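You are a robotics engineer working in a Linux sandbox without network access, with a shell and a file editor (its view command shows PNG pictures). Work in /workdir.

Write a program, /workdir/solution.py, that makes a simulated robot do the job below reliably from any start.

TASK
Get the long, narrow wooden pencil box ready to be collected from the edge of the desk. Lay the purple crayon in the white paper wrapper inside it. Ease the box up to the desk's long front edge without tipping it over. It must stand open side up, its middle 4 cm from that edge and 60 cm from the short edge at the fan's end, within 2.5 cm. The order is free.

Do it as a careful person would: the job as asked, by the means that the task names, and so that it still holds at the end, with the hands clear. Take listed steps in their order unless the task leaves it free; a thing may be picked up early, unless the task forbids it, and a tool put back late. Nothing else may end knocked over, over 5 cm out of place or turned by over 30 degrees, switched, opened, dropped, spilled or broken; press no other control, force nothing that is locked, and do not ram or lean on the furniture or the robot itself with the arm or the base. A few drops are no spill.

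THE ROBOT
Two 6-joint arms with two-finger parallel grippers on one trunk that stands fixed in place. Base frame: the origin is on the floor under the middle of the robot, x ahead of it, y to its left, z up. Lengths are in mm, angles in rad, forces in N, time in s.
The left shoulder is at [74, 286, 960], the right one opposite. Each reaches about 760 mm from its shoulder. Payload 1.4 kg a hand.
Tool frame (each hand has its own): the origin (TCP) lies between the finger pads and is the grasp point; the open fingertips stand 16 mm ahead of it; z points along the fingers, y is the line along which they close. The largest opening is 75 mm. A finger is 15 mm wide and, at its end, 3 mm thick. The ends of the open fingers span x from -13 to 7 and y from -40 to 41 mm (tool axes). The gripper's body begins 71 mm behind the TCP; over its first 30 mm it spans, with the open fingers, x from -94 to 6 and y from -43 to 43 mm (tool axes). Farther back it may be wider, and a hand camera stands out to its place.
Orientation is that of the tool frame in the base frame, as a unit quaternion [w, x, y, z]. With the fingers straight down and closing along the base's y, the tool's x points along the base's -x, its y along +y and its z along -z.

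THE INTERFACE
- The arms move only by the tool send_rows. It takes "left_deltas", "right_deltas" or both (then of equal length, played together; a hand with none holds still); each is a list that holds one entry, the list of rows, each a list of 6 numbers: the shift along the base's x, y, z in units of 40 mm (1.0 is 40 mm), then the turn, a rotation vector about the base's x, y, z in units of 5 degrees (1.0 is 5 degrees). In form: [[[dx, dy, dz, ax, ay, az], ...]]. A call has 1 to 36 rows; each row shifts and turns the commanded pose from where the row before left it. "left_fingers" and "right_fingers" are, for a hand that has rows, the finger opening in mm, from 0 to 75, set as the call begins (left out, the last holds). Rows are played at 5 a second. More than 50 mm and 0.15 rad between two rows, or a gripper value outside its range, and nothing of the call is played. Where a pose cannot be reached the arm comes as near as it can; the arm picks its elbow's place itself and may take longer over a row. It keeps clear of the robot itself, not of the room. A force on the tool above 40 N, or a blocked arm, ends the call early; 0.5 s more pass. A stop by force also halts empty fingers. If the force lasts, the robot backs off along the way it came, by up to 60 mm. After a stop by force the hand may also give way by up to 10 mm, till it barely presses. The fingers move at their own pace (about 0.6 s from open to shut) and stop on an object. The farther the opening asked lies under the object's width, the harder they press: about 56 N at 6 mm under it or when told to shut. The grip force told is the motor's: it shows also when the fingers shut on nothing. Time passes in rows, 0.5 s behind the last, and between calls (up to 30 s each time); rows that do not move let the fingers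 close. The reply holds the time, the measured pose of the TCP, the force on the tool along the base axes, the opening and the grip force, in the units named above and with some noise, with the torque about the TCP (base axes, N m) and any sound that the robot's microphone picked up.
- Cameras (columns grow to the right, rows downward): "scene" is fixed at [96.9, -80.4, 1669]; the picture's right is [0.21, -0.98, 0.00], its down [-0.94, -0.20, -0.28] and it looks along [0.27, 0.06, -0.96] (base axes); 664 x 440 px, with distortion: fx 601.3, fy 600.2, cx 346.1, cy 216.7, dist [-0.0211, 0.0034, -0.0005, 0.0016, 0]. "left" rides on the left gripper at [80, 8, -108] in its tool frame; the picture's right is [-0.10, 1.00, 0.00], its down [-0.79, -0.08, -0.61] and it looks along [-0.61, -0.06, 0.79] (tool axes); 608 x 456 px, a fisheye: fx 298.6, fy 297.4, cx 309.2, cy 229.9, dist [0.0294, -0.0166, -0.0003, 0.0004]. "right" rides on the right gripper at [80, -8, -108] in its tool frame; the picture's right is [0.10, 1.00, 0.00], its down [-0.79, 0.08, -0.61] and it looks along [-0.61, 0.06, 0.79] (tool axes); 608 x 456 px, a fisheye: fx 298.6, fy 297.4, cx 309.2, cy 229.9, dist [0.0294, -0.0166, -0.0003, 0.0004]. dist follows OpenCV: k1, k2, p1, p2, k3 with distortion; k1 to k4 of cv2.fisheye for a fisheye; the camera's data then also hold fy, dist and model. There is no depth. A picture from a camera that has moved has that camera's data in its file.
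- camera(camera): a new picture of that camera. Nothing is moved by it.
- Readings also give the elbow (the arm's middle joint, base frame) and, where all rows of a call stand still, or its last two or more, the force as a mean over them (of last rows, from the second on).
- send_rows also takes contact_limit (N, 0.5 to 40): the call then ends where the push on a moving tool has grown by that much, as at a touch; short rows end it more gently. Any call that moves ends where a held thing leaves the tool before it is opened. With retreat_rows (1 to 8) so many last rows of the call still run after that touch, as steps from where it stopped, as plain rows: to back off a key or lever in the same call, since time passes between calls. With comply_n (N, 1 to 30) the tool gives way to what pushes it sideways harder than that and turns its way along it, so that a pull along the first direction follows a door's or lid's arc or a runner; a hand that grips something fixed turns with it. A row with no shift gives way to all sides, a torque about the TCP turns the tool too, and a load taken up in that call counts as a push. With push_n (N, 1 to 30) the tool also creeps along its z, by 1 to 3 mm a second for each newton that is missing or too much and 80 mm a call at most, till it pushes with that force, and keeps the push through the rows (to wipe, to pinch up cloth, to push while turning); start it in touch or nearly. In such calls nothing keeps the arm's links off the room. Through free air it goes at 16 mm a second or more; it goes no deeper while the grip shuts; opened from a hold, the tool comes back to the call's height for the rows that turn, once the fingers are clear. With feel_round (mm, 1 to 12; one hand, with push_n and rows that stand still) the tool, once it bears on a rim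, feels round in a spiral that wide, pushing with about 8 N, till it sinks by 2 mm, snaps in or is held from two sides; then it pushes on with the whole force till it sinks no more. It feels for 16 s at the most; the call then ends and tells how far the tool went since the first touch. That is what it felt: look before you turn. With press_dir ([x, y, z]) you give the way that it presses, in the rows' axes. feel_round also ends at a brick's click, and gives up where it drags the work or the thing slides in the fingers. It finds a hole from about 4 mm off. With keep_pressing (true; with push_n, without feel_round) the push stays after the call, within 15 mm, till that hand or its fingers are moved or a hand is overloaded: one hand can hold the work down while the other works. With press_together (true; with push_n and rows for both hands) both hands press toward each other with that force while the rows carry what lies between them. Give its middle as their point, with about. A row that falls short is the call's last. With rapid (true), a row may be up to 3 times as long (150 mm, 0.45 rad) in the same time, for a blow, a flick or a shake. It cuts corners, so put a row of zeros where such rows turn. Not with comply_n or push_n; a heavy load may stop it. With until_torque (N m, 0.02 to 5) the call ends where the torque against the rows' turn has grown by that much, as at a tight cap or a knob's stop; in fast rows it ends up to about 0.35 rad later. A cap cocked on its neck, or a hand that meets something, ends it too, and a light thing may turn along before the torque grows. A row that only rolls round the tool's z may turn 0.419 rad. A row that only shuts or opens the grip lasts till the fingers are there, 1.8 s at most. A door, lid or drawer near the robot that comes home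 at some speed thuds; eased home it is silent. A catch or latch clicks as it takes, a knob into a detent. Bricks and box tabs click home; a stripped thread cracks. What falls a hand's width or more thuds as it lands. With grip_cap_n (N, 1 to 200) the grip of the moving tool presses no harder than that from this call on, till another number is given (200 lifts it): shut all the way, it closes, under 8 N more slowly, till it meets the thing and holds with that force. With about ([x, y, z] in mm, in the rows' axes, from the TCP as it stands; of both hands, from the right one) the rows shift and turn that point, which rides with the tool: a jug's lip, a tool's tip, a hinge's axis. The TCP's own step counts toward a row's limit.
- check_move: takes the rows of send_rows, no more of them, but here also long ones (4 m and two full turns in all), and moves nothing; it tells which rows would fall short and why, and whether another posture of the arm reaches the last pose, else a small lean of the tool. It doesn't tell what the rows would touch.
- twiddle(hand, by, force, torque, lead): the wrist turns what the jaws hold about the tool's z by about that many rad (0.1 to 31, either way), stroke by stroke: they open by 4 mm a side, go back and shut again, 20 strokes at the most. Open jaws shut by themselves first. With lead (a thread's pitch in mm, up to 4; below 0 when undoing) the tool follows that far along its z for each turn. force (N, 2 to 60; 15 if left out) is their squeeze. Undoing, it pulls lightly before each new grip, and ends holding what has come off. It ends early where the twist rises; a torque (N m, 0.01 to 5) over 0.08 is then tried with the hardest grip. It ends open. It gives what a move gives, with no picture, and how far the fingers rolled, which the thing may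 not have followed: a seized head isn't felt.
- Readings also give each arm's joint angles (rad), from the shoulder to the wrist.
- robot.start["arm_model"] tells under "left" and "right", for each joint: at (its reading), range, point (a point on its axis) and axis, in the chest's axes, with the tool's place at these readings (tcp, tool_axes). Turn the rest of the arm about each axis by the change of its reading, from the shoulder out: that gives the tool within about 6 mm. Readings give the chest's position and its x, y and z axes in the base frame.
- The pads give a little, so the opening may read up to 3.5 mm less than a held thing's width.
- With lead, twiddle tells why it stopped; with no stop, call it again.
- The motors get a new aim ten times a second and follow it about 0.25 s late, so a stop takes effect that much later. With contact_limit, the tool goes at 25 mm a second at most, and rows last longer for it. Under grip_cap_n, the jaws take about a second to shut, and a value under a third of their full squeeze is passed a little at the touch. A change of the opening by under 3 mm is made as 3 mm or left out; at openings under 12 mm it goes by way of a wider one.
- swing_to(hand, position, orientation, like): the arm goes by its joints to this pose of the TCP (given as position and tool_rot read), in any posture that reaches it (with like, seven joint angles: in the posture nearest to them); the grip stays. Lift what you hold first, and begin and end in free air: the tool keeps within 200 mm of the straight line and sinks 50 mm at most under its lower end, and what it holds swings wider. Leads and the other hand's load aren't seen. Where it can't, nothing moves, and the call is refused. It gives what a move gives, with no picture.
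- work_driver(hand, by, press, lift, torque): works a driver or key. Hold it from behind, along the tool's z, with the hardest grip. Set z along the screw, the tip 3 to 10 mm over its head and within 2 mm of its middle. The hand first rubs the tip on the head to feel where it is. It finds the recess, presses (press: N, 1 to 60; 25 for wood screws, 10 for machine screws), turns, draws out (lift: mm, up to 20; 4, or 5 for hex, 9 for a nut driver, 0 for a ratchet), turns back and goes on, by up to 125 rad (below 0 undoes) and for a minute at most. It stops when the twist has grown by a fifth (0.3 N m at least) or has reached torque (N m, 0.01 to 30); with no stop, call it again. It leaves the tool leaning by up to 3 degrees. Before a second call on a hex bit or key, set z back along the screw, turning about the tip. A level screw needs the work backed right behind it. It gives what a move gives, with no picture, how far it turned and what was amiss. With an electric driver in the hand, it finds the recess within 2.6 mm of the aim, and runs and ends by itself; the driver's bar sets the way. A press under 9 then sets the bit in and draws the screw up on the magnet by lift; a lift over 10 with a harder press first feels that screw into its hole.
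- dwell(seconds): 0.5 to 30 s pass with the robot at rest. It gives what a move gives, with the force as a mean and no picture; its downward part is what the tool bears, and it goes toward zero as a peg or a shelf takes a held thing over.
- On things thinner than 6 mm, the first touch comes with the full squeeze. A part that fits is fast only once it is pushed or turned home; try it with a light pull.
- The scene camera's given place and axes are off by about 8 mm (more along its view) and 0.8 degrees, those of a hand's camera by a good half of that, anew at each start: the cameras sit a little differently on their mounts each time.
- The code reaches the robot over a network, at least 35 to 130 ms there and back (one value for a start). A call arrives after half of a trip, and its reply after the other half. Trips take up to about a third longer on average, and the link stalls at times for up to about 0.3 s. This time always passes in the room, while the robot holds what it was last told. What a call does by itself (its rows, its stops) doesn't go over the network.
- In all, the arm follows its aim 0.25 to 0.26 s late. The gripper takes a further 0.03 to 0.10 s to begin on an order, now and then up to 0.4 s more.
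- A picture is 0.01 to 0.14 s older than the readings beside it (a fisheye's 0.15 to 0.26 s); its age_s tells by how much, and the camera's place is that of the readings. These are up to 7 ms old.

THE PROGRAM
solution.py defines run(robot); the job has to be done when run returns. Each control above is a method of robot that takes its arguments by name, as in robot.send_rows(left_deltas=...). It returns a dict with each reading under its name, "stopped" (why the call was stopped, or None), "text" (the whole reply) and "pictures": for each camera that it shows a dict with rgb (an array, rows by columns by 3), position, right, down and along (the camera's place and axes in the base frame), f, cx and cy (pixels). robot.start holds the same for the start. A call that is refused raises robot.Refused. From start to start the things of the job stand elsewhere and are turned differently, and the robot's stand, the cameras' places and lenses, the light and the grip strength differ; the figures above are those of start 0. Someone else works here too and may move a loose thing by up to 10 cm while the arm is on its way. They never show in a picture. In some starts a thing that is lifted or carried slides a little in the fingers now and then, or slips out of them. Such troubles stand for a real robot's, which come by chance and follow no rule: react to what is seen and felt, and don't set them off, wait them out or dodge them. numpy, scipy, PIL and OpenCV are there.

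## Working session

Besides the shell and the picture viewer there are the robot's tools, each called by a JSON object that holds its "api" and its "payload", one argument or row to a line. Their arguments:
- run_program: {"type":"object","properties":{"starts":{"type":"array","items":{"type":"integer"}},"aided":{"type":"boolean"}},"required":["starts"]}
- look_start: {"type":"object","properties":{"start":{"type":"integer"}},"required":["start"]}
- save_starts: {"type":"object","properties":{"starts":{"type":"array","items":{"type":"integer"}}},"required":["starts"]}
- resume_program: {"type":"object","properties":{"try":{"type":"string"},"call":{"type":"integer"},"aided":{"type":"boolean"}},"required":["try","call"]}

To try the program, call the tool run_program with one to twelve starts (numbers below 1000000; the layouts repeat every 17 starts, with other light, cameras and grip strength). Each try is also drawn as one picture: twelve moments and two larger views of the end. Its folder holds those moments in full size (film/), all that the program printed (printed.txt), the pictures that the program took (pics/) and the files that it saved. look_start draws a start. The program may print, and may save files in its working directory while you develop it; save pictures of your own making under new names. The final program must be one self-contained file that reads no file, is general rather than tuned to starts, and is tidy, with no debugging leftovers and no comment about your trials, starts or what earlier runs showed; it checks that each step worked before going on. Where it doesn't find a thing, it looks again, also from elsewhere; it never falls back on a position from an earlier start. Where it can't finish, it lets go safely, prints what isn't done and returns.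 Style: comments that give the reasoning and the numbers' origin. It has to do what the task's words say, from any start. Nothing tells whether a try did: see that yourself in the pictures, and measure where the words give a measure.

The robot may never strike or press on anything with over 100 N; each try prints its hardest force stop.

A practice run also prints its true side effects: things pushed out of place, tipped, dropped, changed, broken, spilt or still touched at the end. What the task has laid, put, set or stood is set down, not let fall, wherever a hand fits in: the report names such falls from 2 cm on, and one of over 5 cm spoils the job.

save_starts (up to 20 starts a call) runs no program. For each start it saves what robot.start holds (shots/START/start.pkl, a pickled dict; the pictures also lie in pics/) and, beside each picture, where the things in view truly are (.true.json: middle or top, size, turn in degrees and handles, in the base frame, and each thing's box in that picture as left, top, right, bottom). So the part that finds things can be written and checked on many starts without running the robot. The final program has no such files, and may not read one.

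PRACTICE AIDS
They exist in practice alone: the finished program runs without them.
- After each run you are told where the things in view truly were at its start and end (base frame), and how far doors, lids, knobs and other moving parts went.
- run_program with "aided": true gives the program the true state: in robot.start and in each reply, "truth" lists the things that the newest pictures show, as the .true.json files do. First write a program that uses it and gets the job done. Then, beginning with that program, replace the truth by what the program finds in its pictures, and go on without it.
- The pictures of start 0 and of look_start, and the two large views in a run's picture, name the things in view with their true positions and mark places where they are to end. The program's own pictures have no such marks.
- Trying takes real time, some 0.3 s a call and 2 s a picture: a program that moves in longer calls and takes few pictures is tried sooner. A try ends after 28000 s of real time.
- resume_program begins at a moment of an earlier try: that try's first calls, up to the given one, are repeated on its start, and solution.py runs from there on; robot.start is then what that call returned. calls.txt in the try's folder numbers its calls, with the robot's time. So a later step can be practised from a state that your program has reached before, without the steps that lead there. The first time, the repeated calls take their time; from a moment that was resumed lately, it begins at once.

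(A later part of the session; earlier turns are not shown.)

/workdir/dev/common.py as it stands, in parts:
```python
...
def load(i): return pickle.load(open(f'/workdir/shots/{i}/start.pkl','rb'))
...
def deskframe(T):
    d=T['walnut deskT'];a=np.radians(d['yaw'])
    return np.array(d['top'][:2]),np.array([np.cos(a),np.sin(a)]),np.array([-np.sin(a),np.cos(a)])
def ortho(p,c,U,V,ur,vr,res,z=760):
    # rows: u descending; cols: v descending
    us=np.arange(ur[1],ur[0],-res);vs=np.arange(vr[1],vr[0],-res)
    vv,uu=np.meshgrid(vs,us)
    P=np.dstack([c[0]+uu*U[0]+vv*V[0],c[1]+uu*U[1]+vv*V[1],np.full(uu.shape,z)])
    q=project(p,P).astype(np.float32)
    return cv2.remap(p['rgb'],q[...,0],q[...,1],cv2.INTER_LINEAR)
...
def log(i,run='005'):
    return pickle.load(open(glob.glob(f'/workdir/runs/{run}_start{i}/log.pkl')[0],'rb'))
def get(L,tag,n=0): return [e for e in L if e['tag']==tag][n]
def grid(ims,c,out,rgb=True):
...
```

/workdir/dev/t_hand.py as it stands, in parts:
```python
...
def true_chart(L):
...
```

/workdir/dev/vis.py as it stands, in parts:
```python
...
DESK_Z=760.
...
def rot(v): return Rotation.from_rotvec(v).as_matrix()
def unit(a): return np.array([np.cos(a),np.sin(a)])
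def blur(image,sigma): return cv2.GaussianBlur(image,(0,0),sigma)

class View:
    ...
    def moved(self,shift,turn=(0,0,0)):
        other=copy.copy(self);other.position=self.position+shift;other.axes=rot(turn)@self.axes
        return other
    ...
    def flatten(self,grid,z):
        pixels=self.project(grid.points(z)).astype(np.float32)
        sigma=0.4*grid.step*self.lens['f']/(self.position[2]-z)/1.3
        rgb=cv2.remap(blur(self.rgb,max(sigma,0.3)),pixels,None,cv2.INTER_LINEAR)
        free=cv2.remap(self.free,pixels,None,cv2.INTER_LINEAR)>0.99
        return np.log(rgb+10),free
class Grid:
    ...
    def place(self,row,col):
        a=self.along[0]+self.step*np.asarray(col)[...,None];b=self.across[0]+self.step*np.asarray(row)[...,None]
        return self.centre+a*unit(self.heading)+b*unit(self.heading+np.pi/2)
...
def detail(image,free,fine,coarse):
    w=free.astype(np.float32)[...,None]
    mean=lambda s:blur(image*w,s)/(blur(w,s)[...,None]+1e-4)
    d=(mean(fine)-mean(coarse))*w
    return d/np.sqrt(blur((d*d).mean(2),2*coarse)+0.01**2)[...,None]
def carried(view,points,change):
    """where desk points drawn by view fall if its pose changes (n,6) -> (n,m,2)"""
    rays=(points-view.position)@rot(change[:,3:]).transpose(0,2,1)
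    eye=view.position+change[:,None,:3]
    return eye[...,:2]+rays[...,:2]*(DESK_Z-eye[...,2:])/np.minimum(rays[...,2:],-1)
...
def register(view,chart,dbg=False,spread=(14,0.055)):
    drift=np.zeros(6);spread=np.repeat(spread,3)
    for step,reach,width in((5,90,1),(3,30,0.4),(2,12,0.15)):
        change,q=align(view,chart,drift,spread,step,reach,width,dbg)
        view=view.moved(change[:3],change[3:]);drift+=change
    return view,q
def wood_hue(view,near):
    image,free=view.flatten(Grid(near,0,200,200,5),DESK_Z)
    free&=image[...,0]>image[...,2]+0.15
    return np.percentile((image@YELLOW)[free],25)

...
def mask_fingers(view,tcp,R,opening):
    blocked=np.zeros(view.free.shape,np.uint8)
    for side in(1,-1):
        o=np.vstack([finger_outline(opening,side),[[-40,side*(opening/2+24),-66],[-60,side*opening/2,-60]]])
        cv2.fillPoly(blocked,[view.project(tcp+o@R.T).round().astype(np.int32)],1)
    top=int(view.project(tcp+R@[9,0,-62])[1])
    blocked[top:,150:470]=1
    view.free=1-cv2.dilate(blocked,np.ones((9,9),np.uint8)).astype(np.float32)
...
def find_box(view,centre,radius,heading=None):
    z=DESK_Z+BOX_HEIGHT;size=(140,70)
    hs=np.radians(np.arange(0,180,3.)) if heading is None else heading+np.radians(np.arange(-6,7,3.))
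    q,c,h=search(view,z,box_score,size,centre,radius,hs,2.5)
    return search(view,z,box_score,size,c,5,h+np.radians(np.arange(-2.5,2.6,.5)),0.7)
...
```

View /workdir/dev/m1.png

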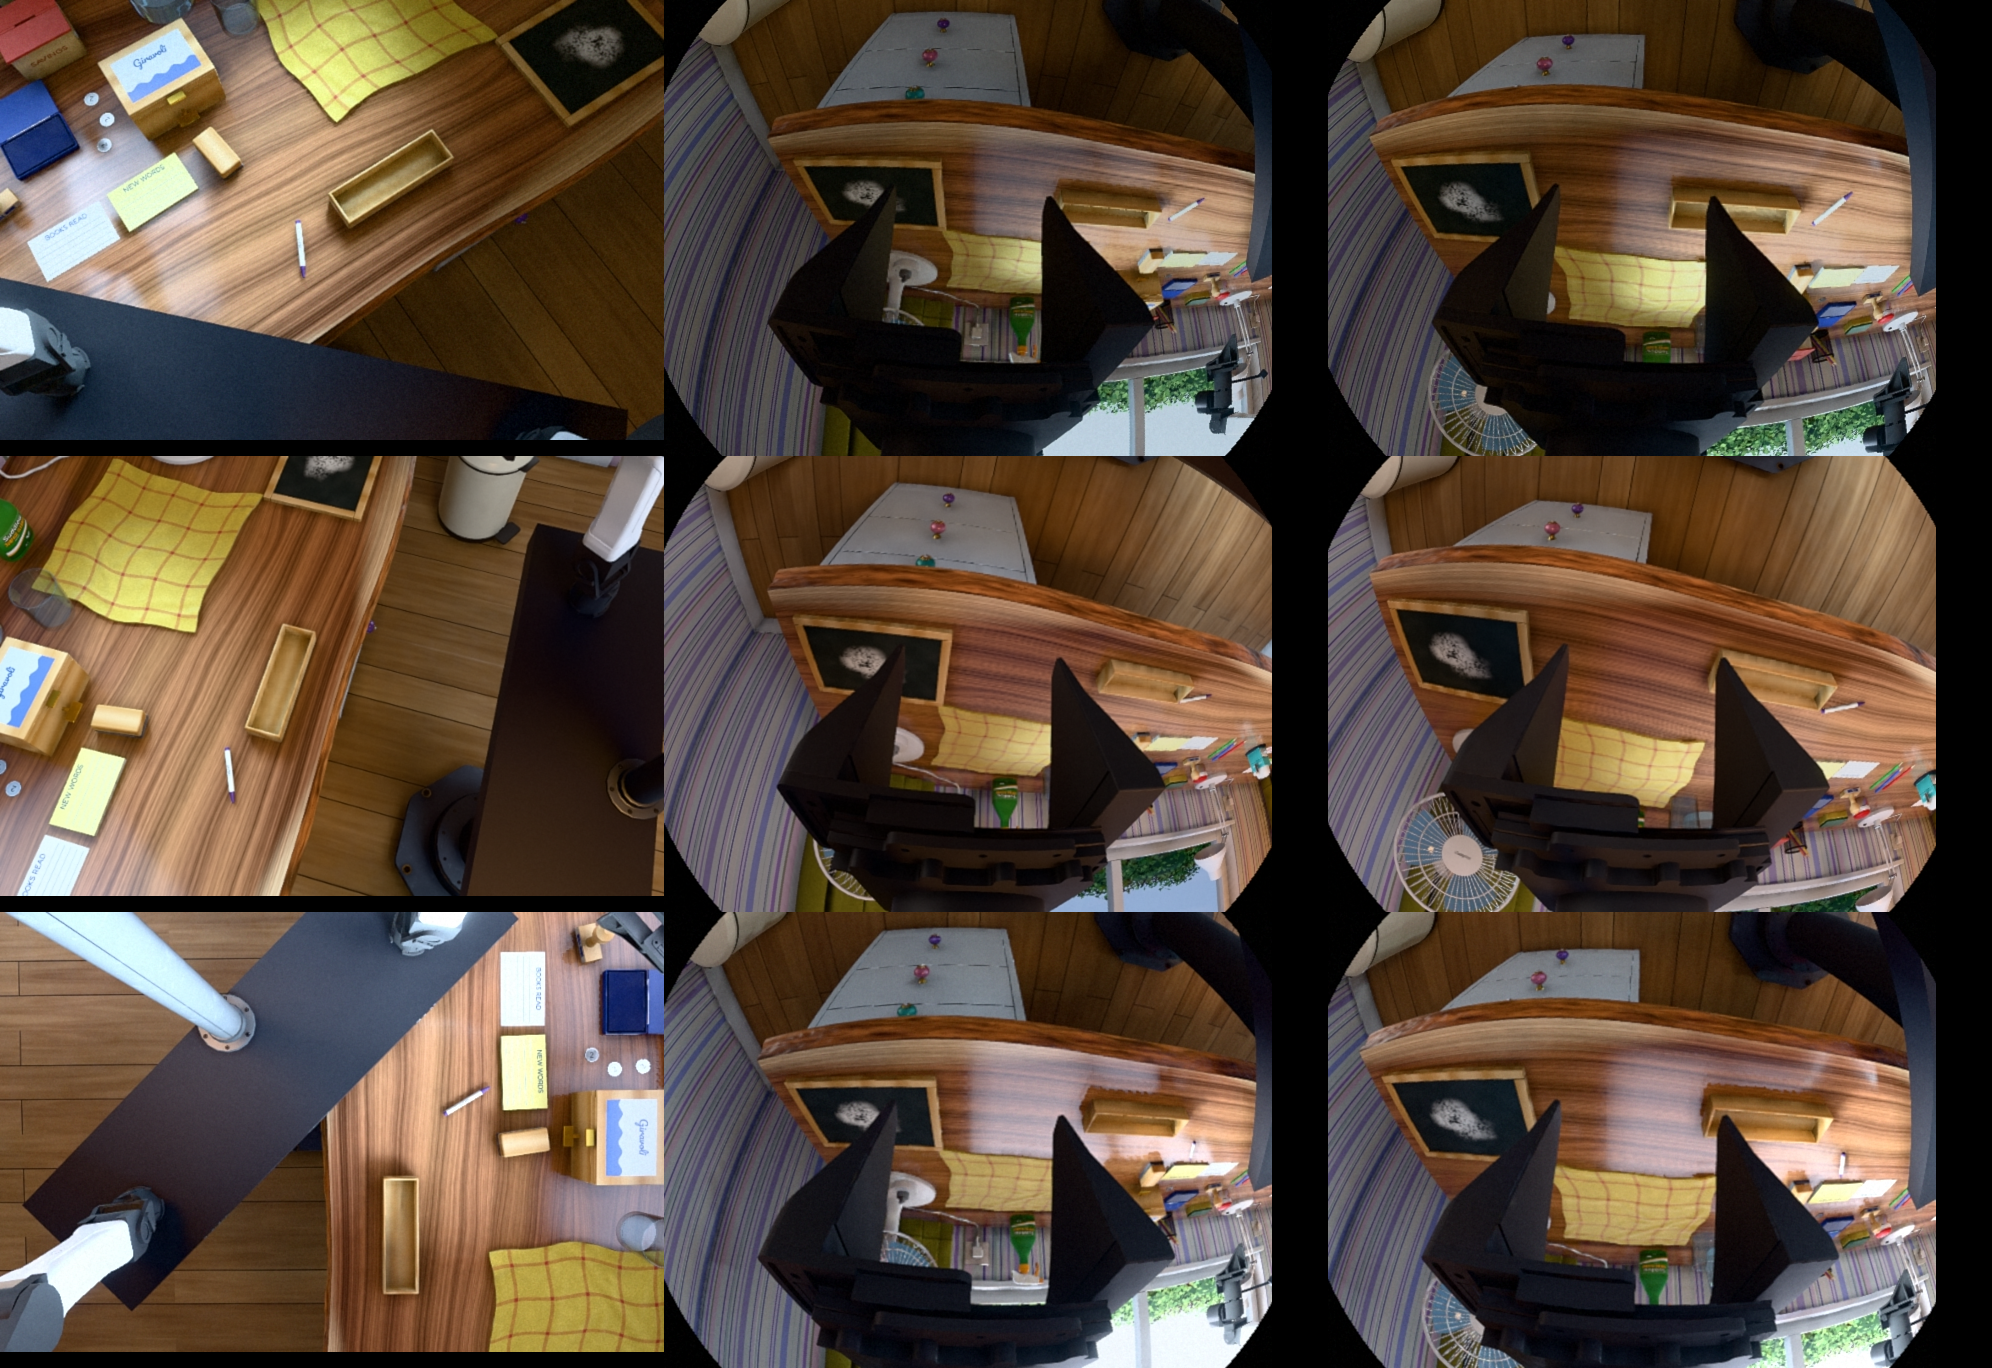

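```bash
cd /workdir/dev; cat > m.py <<'E'
from common import *
from vis import *
ims=[]
for i in range(12):
    L=log(i);e=get(L,'survey',1);c,U,V=deskframe(e['truth'])
    cam=np.array(e['pic']['position'])
    j=np.array([60,-300])-c
    print(i,'cam',np.round([(cam[:2]-c)@U,(cam[:2]-c)@V,cam[2]-760]),'J1',np.round([j@U,j@V]))
    a=ortho(e['pic'],c,U,V,(-500,100),(-1100,0),2)
    b=ortho(get(L,'clear')['pic'],c,U,V,(-500,100),(-1100,0),2)
    ims+=[a,b]
grid(ims,4,'m1.png')
print([ (k,v.get('top',v.get('centre')),v.get('size')) for k,v in e['truth'].items()])
E
python3 m.py
```

```text
0 cam [-557. -503.  325.] J1 [-689. -224.]
1 cam [-556. -499.  328.] J1 [-690. -274.]
2 cam [-562. -496.  328.] J1 [-760. -520.]
3 cam [-558. -501.  330.] J1 [-740. -225.]
4 cam [-555. -502.  325.] J1 [-740. -274.]
5 cam [-557. -502.  329.] J1 [-689. -325.]
6 cam [-556. -505.  327.] J1 [-689. -224.]
7 cam [-557. -501.  328.] J1 [-689. -325.]
8 cam [-555. -503.  328.] J1 [-689. -224.]
9 cam [-556. -502.  323.] J1 [-689. -224.]
10 cam [-555. -503.  326.] J1 [-690. -274.]
11 cam [-556. -501.  329.] J1 [-740. -225.]
[('crayon', [313.0, 71.0, 764.0], [92.0, 8.0, 8.0]), ('pencil boxT', [460.0, 20.0, 764.0], [192.0, 52.0]), ('pencil box', [460.0, 20.0, 775.0], [200.0, 60.0, 30.0]), ('walnut deskT', [424.0, 382.0, 760.0], [720.0, 1440.0]), ('felt board eraser', [470.0, 244.0, 776.0], [80.0, 40.0, 32.0]), ('notepad', [389.0, 332.0, 764.0], [127.0, 76.0, 9.0]), ('winding key', [515.0, 303.0, 796.0], None), ('music box lid', [565.0, 353.0, 850.0], None), ('reading record card', [286.0, 435.0, 760.0], [127.0, 76.0, 0.0]), ('music box', [566.0, 353.0, 797.0], [110.0, 150.0, 75.0]), ('coin', [499.0, 449.0, 761.0], [24.0, 24.0, 2.0]), ('rubber stamp', [311.0, 566.0, 799.0], [62.0, 32.0, 78.0]), ('coloured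 pencil', [135.0, 630.0, 763.0], [148.0, 8.0, 7.0]), ('dial', [283.0, 693.0, 808.0], None), ('ink pad', [427.0, 540.0, 767.0], [72.0, 110.0, 14.0]), ('reading timer', [283.0, 693.0, 777.0], [62.0, 62.0, 34.0]), ('ink pad lid', [481.0, 594.0, 772.0], None)]
```

View /workdir/dev/m1.png

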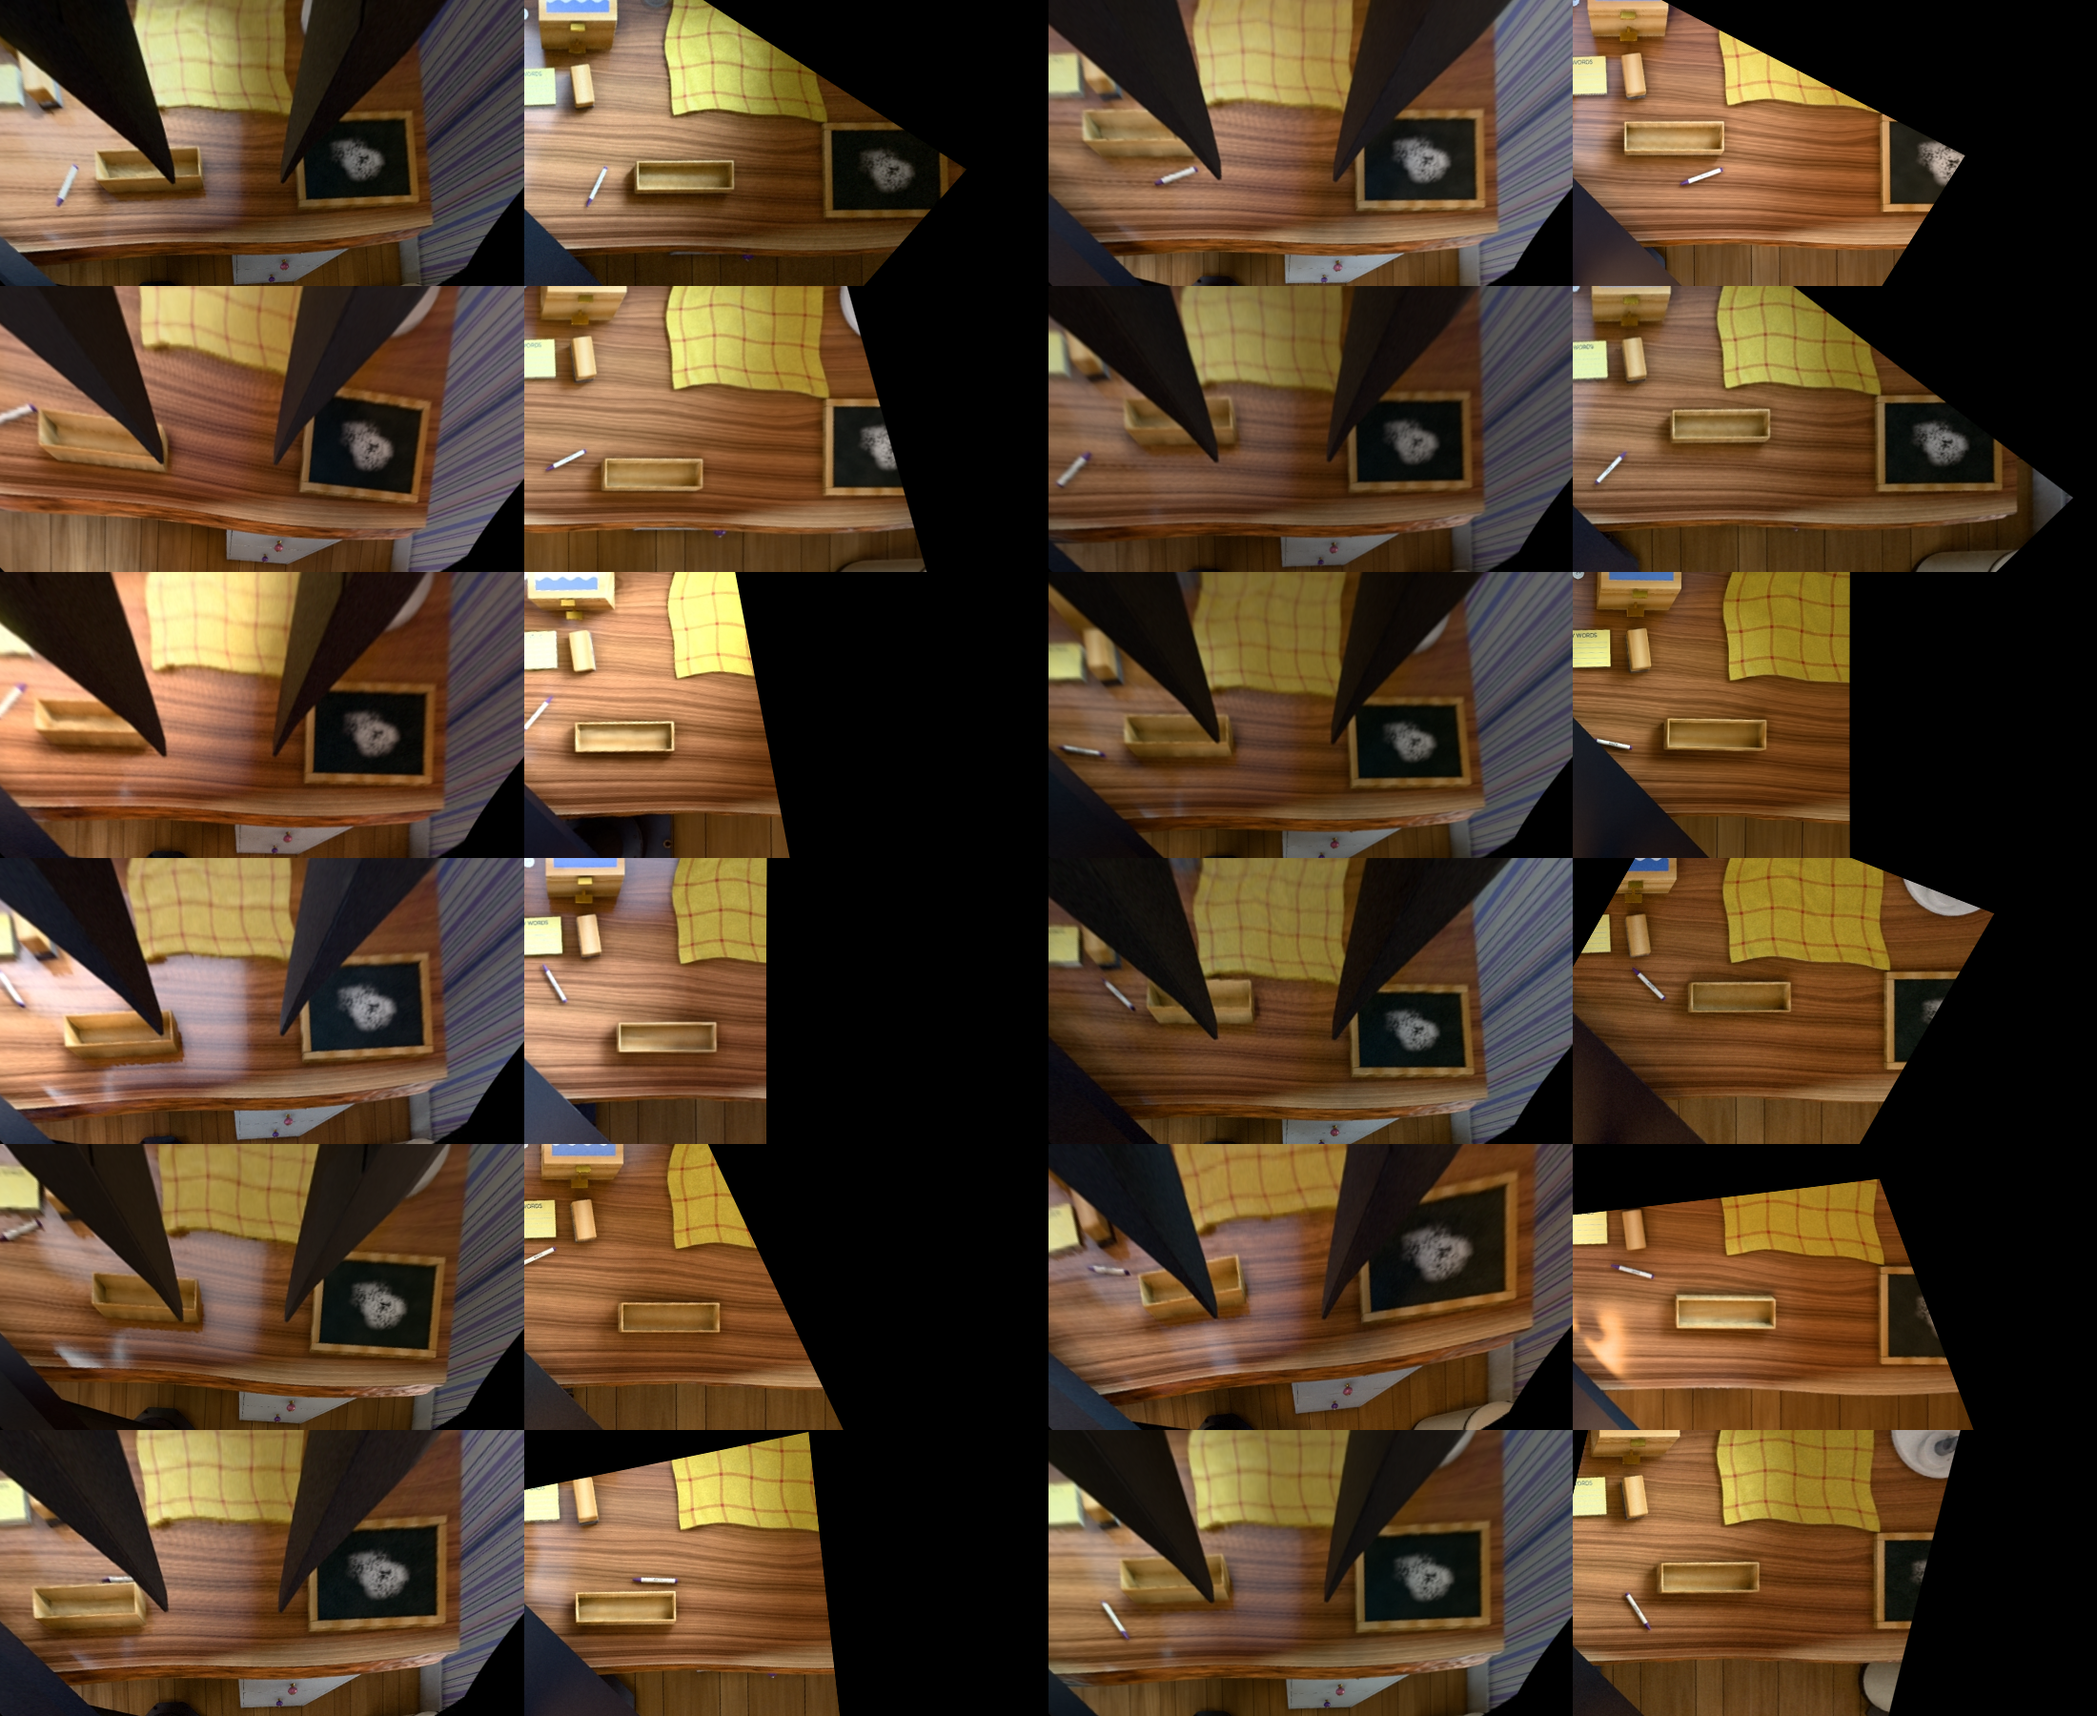

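```bash
cd /workdir/dev; cat > m.py <<'E'
from common import *
from vis import *
from t_hand import true_chart
ims=[];C={}
for i in range(12):
    L=log(i);e=get(L,'clear');c,U,V=deskframe(e['truth'])
    ch,off,k=true_chart(L);ch=ch.moved([-off[0],-off[1],0])
    b=e['truth']['pencil box'];q,cc,h=find_box(ch,b['centre'],20,np.radians(b['yaw']))
    dy=(np.radians(b['yaw'])-h+np.pi/2)%np.pi-np.pi/2
    R=rot([0,0,dy]);p=np.append(cc,760);ch=ch.moved(p+R@(ch.position-p)-ch.position,[0,0,dy]);ch.box=cc
    C[i]=ch;print(i,k,np.round(off,1),round(np.degrees(dy),2))
    g=Grid(c-400*U-340*V,np.arctan2(-V[1],-V[0]),300,45,0.6)
    im,f=ch.flatten(g,760);im=(np.exp(im)-10)[::-1].copy()
    im[75,::6]=(0,255,255);im[::4,500]=(0,255,0)
    ims.append(im)
pickle.dump(C,open('charts.pkl','wb'))
grid(ims,2,'m1.png')
E
python3 m.py
```

```text
0 0.98 [-14.6  -6.6] -0.5
1 1.005 [-3.  -0.5] 0.0
2 0.995 [ 3.2 10.7] 0.5
3 0.99 [3.5 7.1] 0.0
4 1.005 [-4.3 -1.8] 0.0
5 1.005 [-6.1 -6.1] 1.5
6 0.99 [ 3.1 -5. ] -0.5
7 1.01 [ 1.5 -3. ] 0.5
8 1.0 [-6.8  5.8] 0.5
9 1.01 [-8.3 -2.3] 0.5
10 1.005 [ 6.1 -0. ] -0.5
11 0.99 [11.4 16.9] 0.0
```

View /workdir/dev/m1.png

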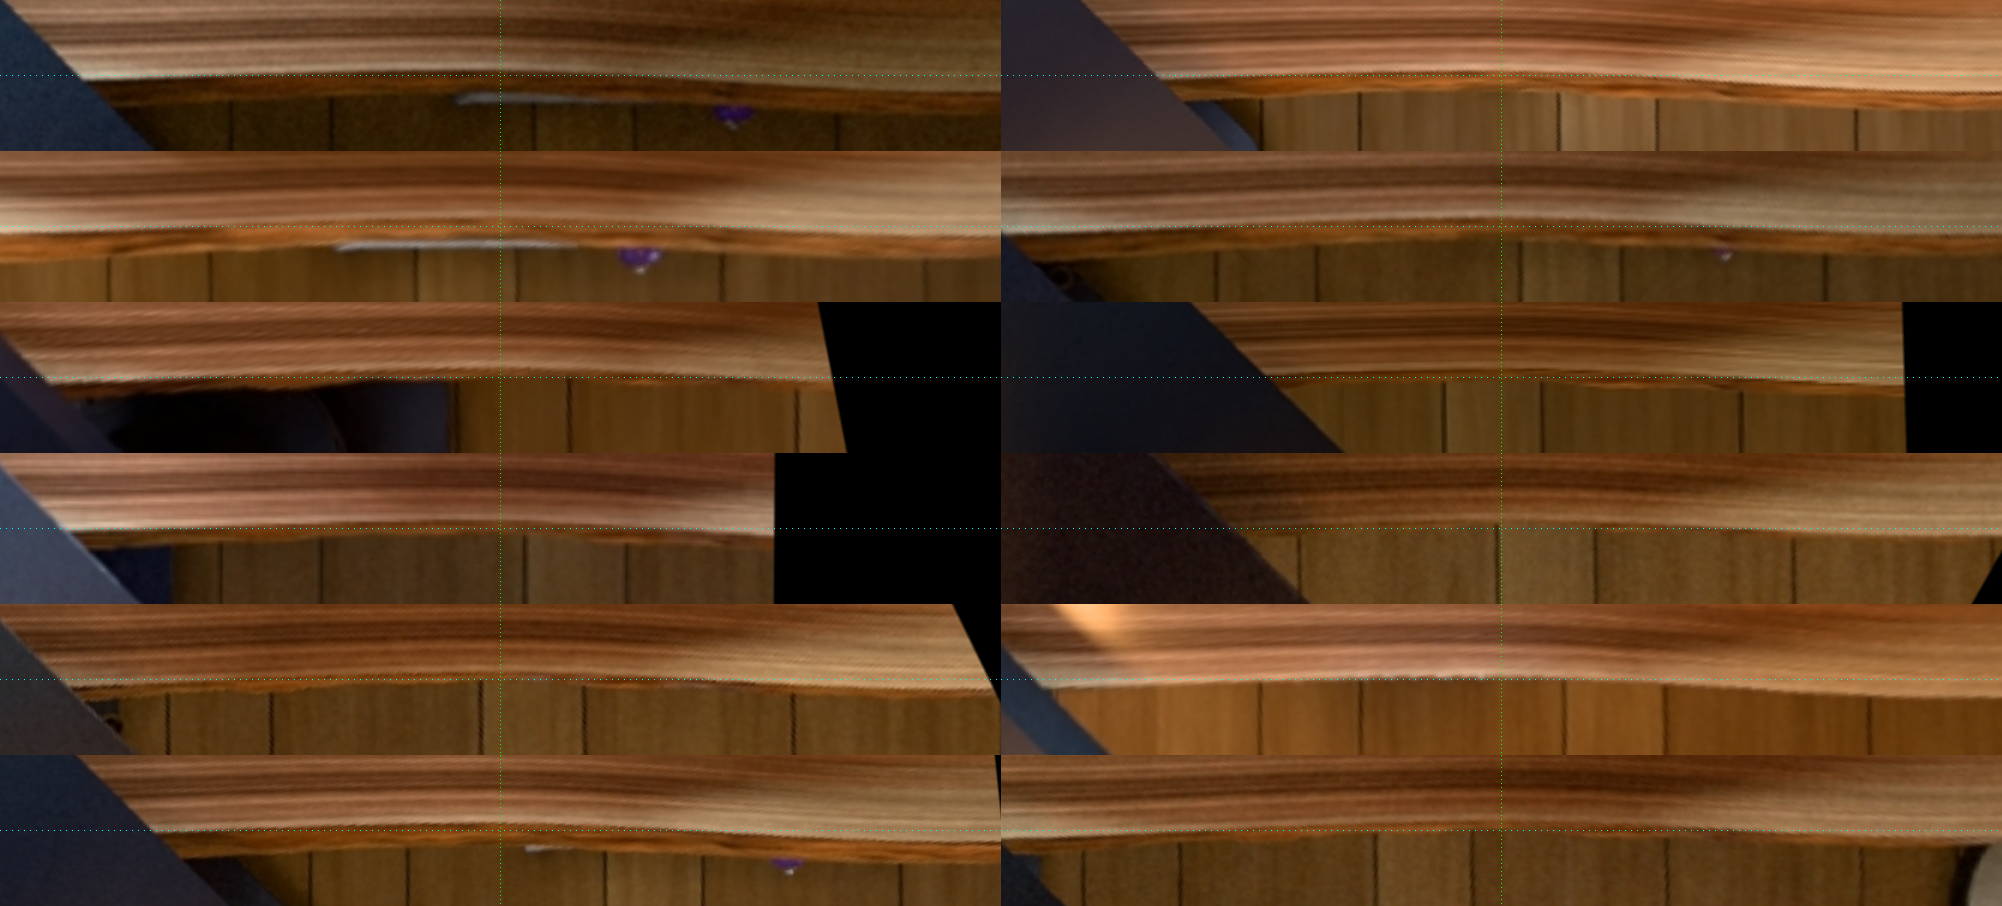

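```bash
cd /workdir/dev; cat > t_edge.py <<'E'
from common import *
import vis
from vis import *
import time,warnings
warnings.simplefilter('ignore')
def qR(q): return Rotation.from_quat([q[1],q[2],q[3],q[0]]).as_matrix()
C=pickle.load(open('charts.pkl','rb'));M,D=pickle.load(open('fing.pkl','rb'))
def front_edge(view,near,inward):
    best=(-9,)
    grid=Grid(near-100*unit(inward),inward,160,150,1)
    image,free=view.flatten(grid,DESK_Z)
    blue=np.where(free,image[...,2],np.nan)
    p=np.nanmedian(blue,0)
    k=np.r_[np.ones(8),0,-np.ones(8)]/8
    d=np.nan_to_num(np.convolve(p,k,'same'));d[:9]=d[-9:]=0
    j=d.argmax();e=d.copy();e[max(j-12,0):j+12]=0
    return grid.place(150,j),d[j],e.max()
def short_edge(view,front,inward):
    best=(-9,)
    for a in inward+np.radians(np.arange(-5,5.1,1)):
        grid=Grid(front+130*unit(inward)-600*unit(inward+np.pi/2),a-np.pi/2,350,110,2)
        image,free=view.flatten(grid,DESK_Z)
        red=blur(image[...,0]-image[...,2],1)
        inside=np.where(free,red,np.nan)
        beyond=np.maximum.accumulate(np.where(free,red,-1)[:,::-1],1)[:,::-1]
        step=np.tanh((inside[:,:-4]-np.fmax(beyond[:,4:],inside[:,4:]+0*inside[:,4:]))/0.5)*free[:,4:]
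        s=np.nan_to_num(np.maximum(step,0)).mean(0);j=s.argmax()
        if s[j]>best[0]: best=(s[j],grid.place(55,j+2),a)
    return best
def evaluate(i,w,T):
    c,U,V=deskframe(T);a=np.arctan2(U[1],U[0]);b=np.array(T['pencil box']['centre'][:2])
    near=b+(-340-(b-c)@V)*V
    f,d,e=front_edge(w,near,a);q,s,h=short_edge(w,f,a)
    return (f-c)@U+400,d,e,(s-c)@V+940,q,np.degrees(h-a)
def surveys(i):
    L=log(i)
    for n in range(3):
        e=get(L,'survey',n);h='right';r=e['read'];tcp=np.array(r[h+'_position']);R=qR(r[h+'_tool_rot']);o=r[h+'_opening']
        v=View(e['pic']).moved(R@D[i,h][:3]);mask_fingers(v,tcp,R,o);v.wood=wood_hue(v,C[i].box)
        yield v,e['truth']
if __name__=='__main__':
  orig=vis.bare_wood
  for name in('mask','nomask'):
    vis.bare_wood=orig if name=='mask' else (lambda v,g:v.flatten(g,DESK_Z))
    out=[]
    for i in range(12):
        row=[]
        for v,T in surveys(i):
            w,q=register(v,C[i]);row.append(evaluate(i,w,T))
        out.append(row);print(name,i,' | '.join('%5.1f %.2f %.2f  %5.1f %.2f %2.0f'%x for x in row))
    out=np.array(out);print(out.mean(0)[:,[0,3]].round(1).T,out.std(0)[:,[0,3]].round(1).T)
E
time python3 t_edge.py
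```

```text
mask 0   2.4 1.49 0.83   16.0 0.90 -2 |   4.4 1.47 0.99   37.9 0.80 -5 |   1.4 1.53 0.79    0.0 0.82 -1
mask 1   1.7 1.00 0.38    2.0 0.75  1 |   2.7 1.08 0.72   -2.0 0.80 -3 |   1.7 1.03 0.35  -10.0 0.78 -1
mask 2  71.0 0.74 0.64    8.0 0.89  0 |  70.0 0.87 0.62    8.0 0.86  0 |  71.0 0.77 0.73    4.0 0.79  1
mask 3   2.1 1.08 0.40    2.0 0.82  1 |   3.1 1.11 0.51    2.0 0.81  0 |   2.1 1.08 0.41    8.0 0.79  2
mask 4   1.9 1.24 0.31    4.0 0.72  1 |   3.9 1.21 0.53    8.0 0.85 -1 |   2.9 1.25 0.31    4.0 0.84  0
mask 5   4.2 1.11 0.65   18.0 0.75 -4 |   4.2 1.10 0.85   -8.0 0.84 -2 |   2.2 1.19 0.55   10.0 0.82 -1
mask 6   4.2 0.90 0.41   20.0 0.82 -3 |   2.2 0.85 0.59   -0.0 0.80 -3 |   3.2 1.06 0.41    8.0 0.78 -1
mask 7   2.1 1.04 0.75    8.0 0.69  0 |   3.1 1.02 0.71   10.0 0.84  0 |   4.1 0.94 0.71   12.0 0.83 -2
mask 8   4.7 1.23 0.58   20.0 0.84 -2 |   2.7 1.02 0.69    2.0 0.82 -3 |   3.7 1.33 0.52   10.0 0.81 -1
mask 9   0.7 1.09 0.43   14.0 0.87 -1 |  -0.3 1.12 0.62   -0.0 0.87  0 | -55.3 0.61 0.60  -44.0 0.51  2
mask 10   3.2 1.25 0.40    0.0 0.78  1 |   4.2 1.37 0.41   -8.0 0.84 -3 |   3.2 1.27 0.41    2.0 0.82 -1
mask 11   3.5 0.92 0.48   -4.0 0.85  0 | 139.5 0.82 0.81    4.0 0.83  0 |   3.5 1.02 0.51   -8.0 0.82  1
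[[ 8.5 20.   3.6]
 [ 9.   4.5 -0.3]] [[18.9 40.5 25.9]
 [ 8.  11.5 14.7]]
nomask 0   1.4 1.50 0.81    4.0 0.90  1 |   1.4 1.56 1.07    6.0 0.90  1 |   1.4 1.52 0.78    4.0 0.78  2
nomask 1   0.7 1.01 0.39   -2.0 0.75  1 |   2.7 1.08 0.74    0.0 0.80 -3 |   1.7 1.04 0.36    2.0 0.79 -1
nomask 2  71.0 0.75 0.63    4.0 0.89  1 |  70.0 0.88 0.62   12.0 0.87  0 |  72.0 0.76 0.73    4.0 0.77  1
nomask 3   3.1 1.07 0.39    2.0 0.83  2 |   3.1 1.11 0.51    6.0 0.81  1 |   3.1 1.07 0.41    2.0 0.79  3
nomask 4   2.9 1.25 0.29   26.0 0.71 -1 |   3.9 1.21 0.53    8.0 0.86 -1 |   1.9 1.26 0.31   22.0 0.85  1
nomask 5   3.2 1.11 0.65    8.0 0.75 -3 |   5.2 1.09 0.85   17.9 0.84 -5 |   3.2 1.18 0.55   26.0 0.83 -2
nomask 6   4.2 0.88 0.43   75.9 0.84 -3 |   2.2 0.82 0.59   26.0 0.82 -3 |   3.2 1.06 0.41   14.0 0.78 -2
nomask 7   3.1 1.06 0.75    8.0 0.71  0 |   4.1 1.02 0.70    4.0 0.84  0 |   3.1 0.98 0.72   -2.0 0.82  2
nomask 8   3.7 1.22 0.58   16.0 0.84 -2 |   2.7 1.02 0.68  -10.0 0.83 -1 |   2.7 1.31 0.52   22.0 0.81 -2
nomask 9  -0.3 1.10 0.44   12.0 0.87  0 |  -0.3 1.13 0.63    4.0 0.87  2 |  -0.3 1.09 0.52   -4.0 0.82  0
nomask 10   3.2 1.25 0.41   -2.0 0.79  1 |   3.2 1.37 0.42  -10.0 0.84  1 |   3.2 1.27 0.41    2.0 0.82 -2
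nomask 11   3.5 0.91 0.47  -10.0 0.85  1 | 139.5 0.82 0.80    0.0 0.83  1 |   4.5 1.03 0.52  -16.0 0.82  2
[[ 8.3 19.8  8.3]
 [11.8  5.3  6.3]] [[18.9 40.6 19.2]
 [21.3  9.9 11.8]]
real	1m31.718s
user	1m29.766s
sys	0m3.017s
```

```bash
cd /workdir/dev; cat > t_reg2.py <<'E'
from t_edge import *
from multiprocessing import Pool
cv2.setNumThreads(1)
def layers(view,grid):
    image,free=view.flatten(grid,DESK_Z)
    hue=blur(image@YELLOW,4/grid.step)
    raised=(hue>view.wood+0.11)&free
    size=2*int(8/grid.step)+1
    return image,free,cv2.dilate(raised.astype(np.uint8),np.ones((size,size),np.uint8))>0
def align2(view,chart,drift,spread,step,reach,width,opt):
    radius=min(np.sqrt(5*(view.position[2]-DESK_Z)*view.lens['f']),750)
    grid=Grid(view.position,0,radius+reach,radius+reach,step)
    seen,free,up=layers(view,grid);known,there,up2=layers(chart,grid)
    h=12;m=int(reach/step)
    pts=[];tables=[]
    for raised in(0,1):
        f=free&(up==raised);th=there&(up2==raised)
        S=detail(seen,f,0.8,4);K=detail(known,th,0.8,4)
        for r in range(h+m,free.shape[0]-h-m,h):
            for c in range(h+m,free.shape[1]-h-m,h):
                p=np.append(grid.place(r,c),DESK_Z);box=np.s_[r-h:r+h+1,c-h:c+h+1]
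                if np.linalg.norm(p-view.position)<radius and f[box].mean()>0.4 and th[box].mean()>0.3:
                    t=cv2.matchTemplate(K[r-h-m:r+h+m+1,c-h-m:c+h+m+1],S[box],cv2.TM_CCORR)/(3*(2*h+1)**2)
                    t=np.maximum(cv2.resize(t,None,fx=3,fy=3,interpolation=cv2.INTER_CUBIC),0)**2
                    if raised:
                        e=sum(s*(p-v.position)[:2]/(v.position[2]-DESK_Z) for s,v in((1,chart),(-1,view)))*3/step
                        t=np.max([w*cv2.warpAffine(t,np.float32([[1,0,-z*e[0]],[0,1,-z*e[1]]]),t.shape) for z,w in opt],0)
                    pts.append(p);tables.append(t)
    if len(pts)<8: return np.zeros(6),0.
    pts=np.array(pts);tables=np.array(tables)
    index=np.arange(len(pts))
    def score(change):
        at=((carried(view,pts,change)-pts[:,:2])/step+m)*3+1
        return map_coordinates(tables,[np.broadcast_to(index,at.shape[:2]),at[...,1],at[...,0]],order=1).sum(1)
    rng=np.random.default_rng(0)
    cloud=rng.normal(size=(4000,6))*spread*width
    for it in range(30):
        fit=score(cloud)
        order=np.argsort(PW*(((cloud+drift)/spread)**2).sum(1)-fit)
        best=cloud[order[:50]]
        pick=lambda:best[rng.integers(50,size=400)]
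        cloud=np.vstack([best,pick()+0.6*(pick()-pick())+rng.normal(size=(400,6))*spread*width*0.2*0.8**it])
    return best[0],fit[order[0]]
def register2(view,chart,opt,spread=(14,0.055)):
    drift=np.zeros(6);spread=np.repeat(spread,3)
    for step,reach,width in((5,110,1),(3,50,0.5),(2,40,0.3)):
        change,q=align2(view,chart,drift,spread,step,reach,width,opt)
        view=view.moved(change[:3],change[3:]);drift+=change
    return view,q,drift
OPT={'h4':[(4,1)],'ridge':[(z,1) for z in range(2,32,2)],'mix':[(z,1 if z<7 else 0.6) for z in range(2,32,2)]}
def job(a):
    name,i=a;row=[];s=''
    for v,T in surveys(i):
        w,q,d=register2(v,C[i],OPT[name]);r=evaluate(i,w,T);row.append(r)
        s+=' | %5.1f %2.0f q%4.1f '%(r[3],r[5],q)+' '.join('%3.0f'%x for x in d[:3])+' '+' '.join('%4.1f'%x for x in np.degrees(d[3:]))
    return row,s
if __name__=='__main__':
  with Pool(2) as P:
    for name in sys.argv[1:]:
        res=P.map(job,[(name,i) for i in range(12)])
        for i,(r,s) in enumerate(res): print(name,i,s)
        out=np.array([r for r,s in res]);print(out.mean(0)[:,3].round(1),out.std(0)[:,3].round(1))
E
export OMP_NUM_THREADS=1 OPENBLAS_NUM_THREADS=1; time python3 t_reg2.py h4 ridge mix
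```

```text
h4 0  |   2.0  0 q93.9  -8  -2   2 -0.5 -0.6 -3.5 |   4.0  1 q151.0 -10   2   4 -0.4 -1.2 -3.5 |   2.0  0 q89.0 -12   0  -1 -0.1 -0.7 -3.7
h4 1  |  -6.0  3 q114.8  -4  -2  -1  0.4 -0.7 -0.9 |  -0.0  0 q146.2  -3  -3   0  0.3 -0.5 -0.5 |   6.0 -1 q124.9   4  -2 -16  1.4 -1.2 -0.2
h4 2  |   0.0  1 q115.3   8  -2   9 -1.1  4.8  3.5 |   8.0  0 q199.0   7  -8  -0 -3.7  3.3  4.1 |   0.0  2 q126.1   3  -7  15 -2.2  5.6  3.7
h4 3  |   2.0  2 q136.7   6  -4   7 -0.9  1.2 -1.0 |   4.0  0 q196.0  -3   5  -2 -1.1 -1.0 -1.7 |   2.0  2 q120.5   6   0   5 -0.8  1.1 -1.0
h4 4  |  14.0  0 q62.1   1   7 -11  0.4 -0.5  1.5 |  10.0 -1 q117.5   0   4 -11 -0.2 -1.1  1.4 |  18.0  1 q63.9  16  -0 -15  0.8 -0.0  2.4
h4 5  |  22.0 -2 q61.6   1   3 -34  1.6 -4.8 -1.0 |   2.0  0 q98.0  -9   6  -5  1.1 -3.6 -1.5 |  18.0 -1 q52.9  -1   8 -29  0.5 -4.9 -1.2
h4 6  |  12.0 -3 q37.3  -4  21 -29  0.9 -1.1 -4.2 |  12.0 -3 q65.1  -3  15 -29  0.3 -1.7 -3.9 |   4.0 -1 q32.5   0  20 -19  0.7 -0.4 -3.8
h4 7  |   4.0  1 q98.3  16 -17  -6  0.7 -2.4  0.7 |  -4.0  1 q126.9  -3  -1   0  0.8 -3.0 -0.4 |  14.0  0 q76.4  19 -14 -25  1.3 -3.6  0.6
h4 8  |  28.0 -3 q57.7  -4  17 -28  0.1 -1.0  3.0 |  14.0 -2 q83.7   4   2 -18 -0.6 -0.6  3.3 |  22.0 -2 q46.3  -3  17 -24 -0.4 -0.5  2.9
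h4 9  |  12.0  1 q90.8  11   2  -8  3.9  6.9 -3.9 |   8.0  0 q116.4  -1   3   2  0.6  6.2 -4.8 | -44.0  1 q26.0 -31  18  -4  0.0  2.3 -3.5
h4 10  |   6.0  1 q78.4  10  14 -32  2.3  0.6 -1.7 |  -4.0  0 q127.9   7   6 -10 -0.2  1.5 -1.6 |  -2.0 -1 q83.6   7  16 -19  1.7  0.9 -1.9
h4 11  |  -2.0  1 q92.6   5  -1   3  0.6  1.7 -0.8 |   0.0  0 q137.6   1  -1  -0  0.4  1.0 -1.0 |   6.0  2 q85.7  16  -7  -5  1.8  1.9  0.2
[7.8 4.5 3.8] [ 9.6  5.7 16.3]
ridge 0  |   0.0  1 q120.3 -11   1   6 -0.8 -0.6 -3.4 |   2.0  1 q175.0 -10   3   6 -0.5 -1.2 -3.4 |   0.0  1 q110.0 -11   4   2 -0.5 -0.9 -3.4
ridge 1  |  -6.0  1 q123.7 -13   5  -7  0.4 -1.7 -1.5 |   0.0 -3 q154.8  -5  -4 -18  1.2 -2.3 -1.0 |   2.0 -1 q137.6  -2   2 -13  1.0 -1.3 -0.5
ridge 2  |   0.0  1 q130.0   7   0   8 -1.2  4.6  3.4 |   8.0  0 q211.0   6  -5  -2 -3.8  3.0  4.0 |   0.0  1 q139.1   2   1   9 -2.6  4.9  3.3
ridge 3  |   0.0  2 q160.1   5  -1   7 -1.1  1.0 -1.2 |   2.0  0 q209.8  -4   6  -1 -1.3 -1.1 -1.7 |  -2.0  1 q145.1  -3   6   5 -1.0  0.5 -1.6
ridge 4  |  48.0 -1 q65.3  10  10 -37  2.6 -0.6  3.1 |   8.0 -2 q124.8  -6   5 -13  0.1 -1.7  1.1 |  24.0  0 q71.3   0  14 -18  0.6 -0.8  1.7
ridge 5  |  25.9 -4 q62.8 -18  19 -43  1.4 -6.5 -2.4 |  -0.0  0 q102.7 -11   7  -5  1.1 -3.7 -1.5 |   8.0 -3 q60.5 -18  21 -25 -0.4 -5.5 -2.6
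ridge 6  |  45.9 -4 q39.8  -8  32 -51  2.5 -2.0 -3.4 |  17.9 -5 q69.4  -6  11 -39  1.5 -2.6 -3.7 |  18.0  0 q30.5   1  21 -20  1.2 -0.1 -3.1
ridge 7  |  -2.0  0 q102.5   1  -6   1 -0.3 -3.1 -0.4 |  -4.0  1 q136.7  -4   0  -1  0.8 -3.1 -0.5 |  -4.0  1 q82.9   0  -7   1 -0.6 -3.1 -0.3
ridge 8  |  34.0 -3 q65.1  -8  22 -32  0.4 -1.2  3.0 |  14.0 -3 q95.0  -2   3 -21 -0.3 -1.3  3.2 |  18.0 -2 q51.1  -1  14 -21 -0.4 -0.3  3.0
ridge 9  |   8.0  0 q110.2  -3  10  -8  3.6  6.1 -4.9 |   4.0  1 q139.2  -4   5   6  0.2  6.3 -5.0 |   8.0  1 q101.4   6  10  -6  4.9  6.3 -4.0
ridge 10  |   2.0  1 q85.8  -4  21 -29  1.8 -0.0 -2.5 |  10.0 -4 q137.0   1   6 -35  1.4 -0.5 -1.7 |  -8.0 -1 q92.1   3  18 -16  1.5  0.8 -2.2
ridge 11  |  -4.0  0 q101.1  -5   5   2  0.4  1.0 -1.5 |   0.0 -1 q142.5  -2   0  -5  0.7  0.6 -1.1 |   0.0  0 q97.6  -1   5  -3  1.2  1.0 -0.9
[12.6  5.2  5.3] [19.2  6.2  9.6]
mix 0  |   2.0  1 q107.8  -7  -1   2 -0.6 -0.6 -3.4 |   4.0  1 q167.3  -8   2   4 -0.4 -1.1 -3.4 |   2.0  1 q102.6  -5  -0   4 -0.4 -0.3 -3.1
mix 1  |  -6.0  3 q120.0  -7  -0  -2  0.4 -1.0 -1.0 |   0.0 -3 q153.7  -5  -4 -18  1.2 -2.2 -1.0 |   4.0 -1 q132.4   2  -1 -15  1.2 -1.2 -0.4
mix 2  |   0.0  1 q124.3   8  -2  10 -1.2  4.8  3.5 |  10.0  0 q206.5   6  -7  -3 -3.7  3.0  4.1 |   2.0  2 q136.3   3  -8  15 -2.1  5.5  3.8
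mix 3  |   0.0  2 q151.6   5  -2   7 -1.0  1.1 -1.1 |   2.0  0 q203.8  -3   5  -1 -1.2 -1.0 -1.7 |   0.0  2 q136.5   1   4   5 -0.9  0.8 -1.4
mix 4  |  44.0  0 q63.9  22   2 -36  2.8  0.1  3.6 |   4.0 -2 q122.7  -6   7 -10 -0.3 -1.6  1.0 |  36.0  1 q67.7  16   5 -27  1.6 -0.3  2.9
mix 5  |  12.0 -2 q69.7 -14   9 -20  0.3 -4.9 -2.0 |  -0.0  1 q104.3  -9   5  -2  1.1 -3.4 -1.4 |  10.0 -2 q59.7 -17  21 -25 -0.4 -5.5 -2.6
mix 6  |  14.0 -3 q38.8  -3  20 -30  1.1 -1.1 -4.0 |  14.0 -3 q71.3  -3  14 -32  0.6 -1.9 -3.9 |   6.0 -1 q33.6   1  19 -21  1.0 -0.5 -3.7
mix 7  |  -4.0  1 q100.4   6 -11   7 -0.5 -2.4 -0.1 |  -4.0  1 q133.5  -3  -0  -1  0.9 -3.0 -0.4 |  10.0 -1 q82.5  10  -6 -24  0.7 -4.1 -0.1
mix 8  |  20.0 -2 q62.9   0  14 -23 -0.3 -0.5  3.0 |  14.0 -3 q92.5   2   2 -19 -0.5 -0.9  3.3 |  18.0 -2 q48.5  -1  15 -22 -0.5 -0.3  2.9
mix 9  |  14.0  1 q103.1  11  -0 -10  4.2  7.0 -3.8 |   6.0  1 q128.5  -1   2   5  0.5  6.6 -4.8 |   8.0  1 q96.2   8   9  -6  4.9  6.5 -3.9
mix 10  |   6.0  2 q84.5   7  15 -32  2.3  0.4 -1.8 |  -4.0 -1 q132.4   5   5 -12  0.0  1.2 -1.6 |  -4.0 -1 q91.9   6  17 -19  1.7  0.8 -2.0
mix 11  |  -4.0  1 q98.5   0   1   2  0.6  1.4 -1.1 |   2.0  0 q144.2   2  -2  -2  0.6  1.0 -0.9 |   4.0  1 q95.1  10  -3  -5  1.6  1.5 -0.2
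[8.2 4.  8. ] [13.5  5.8 10. ]
real	2m10.906s
user	4m7.823s
sys	0m5.653s
```

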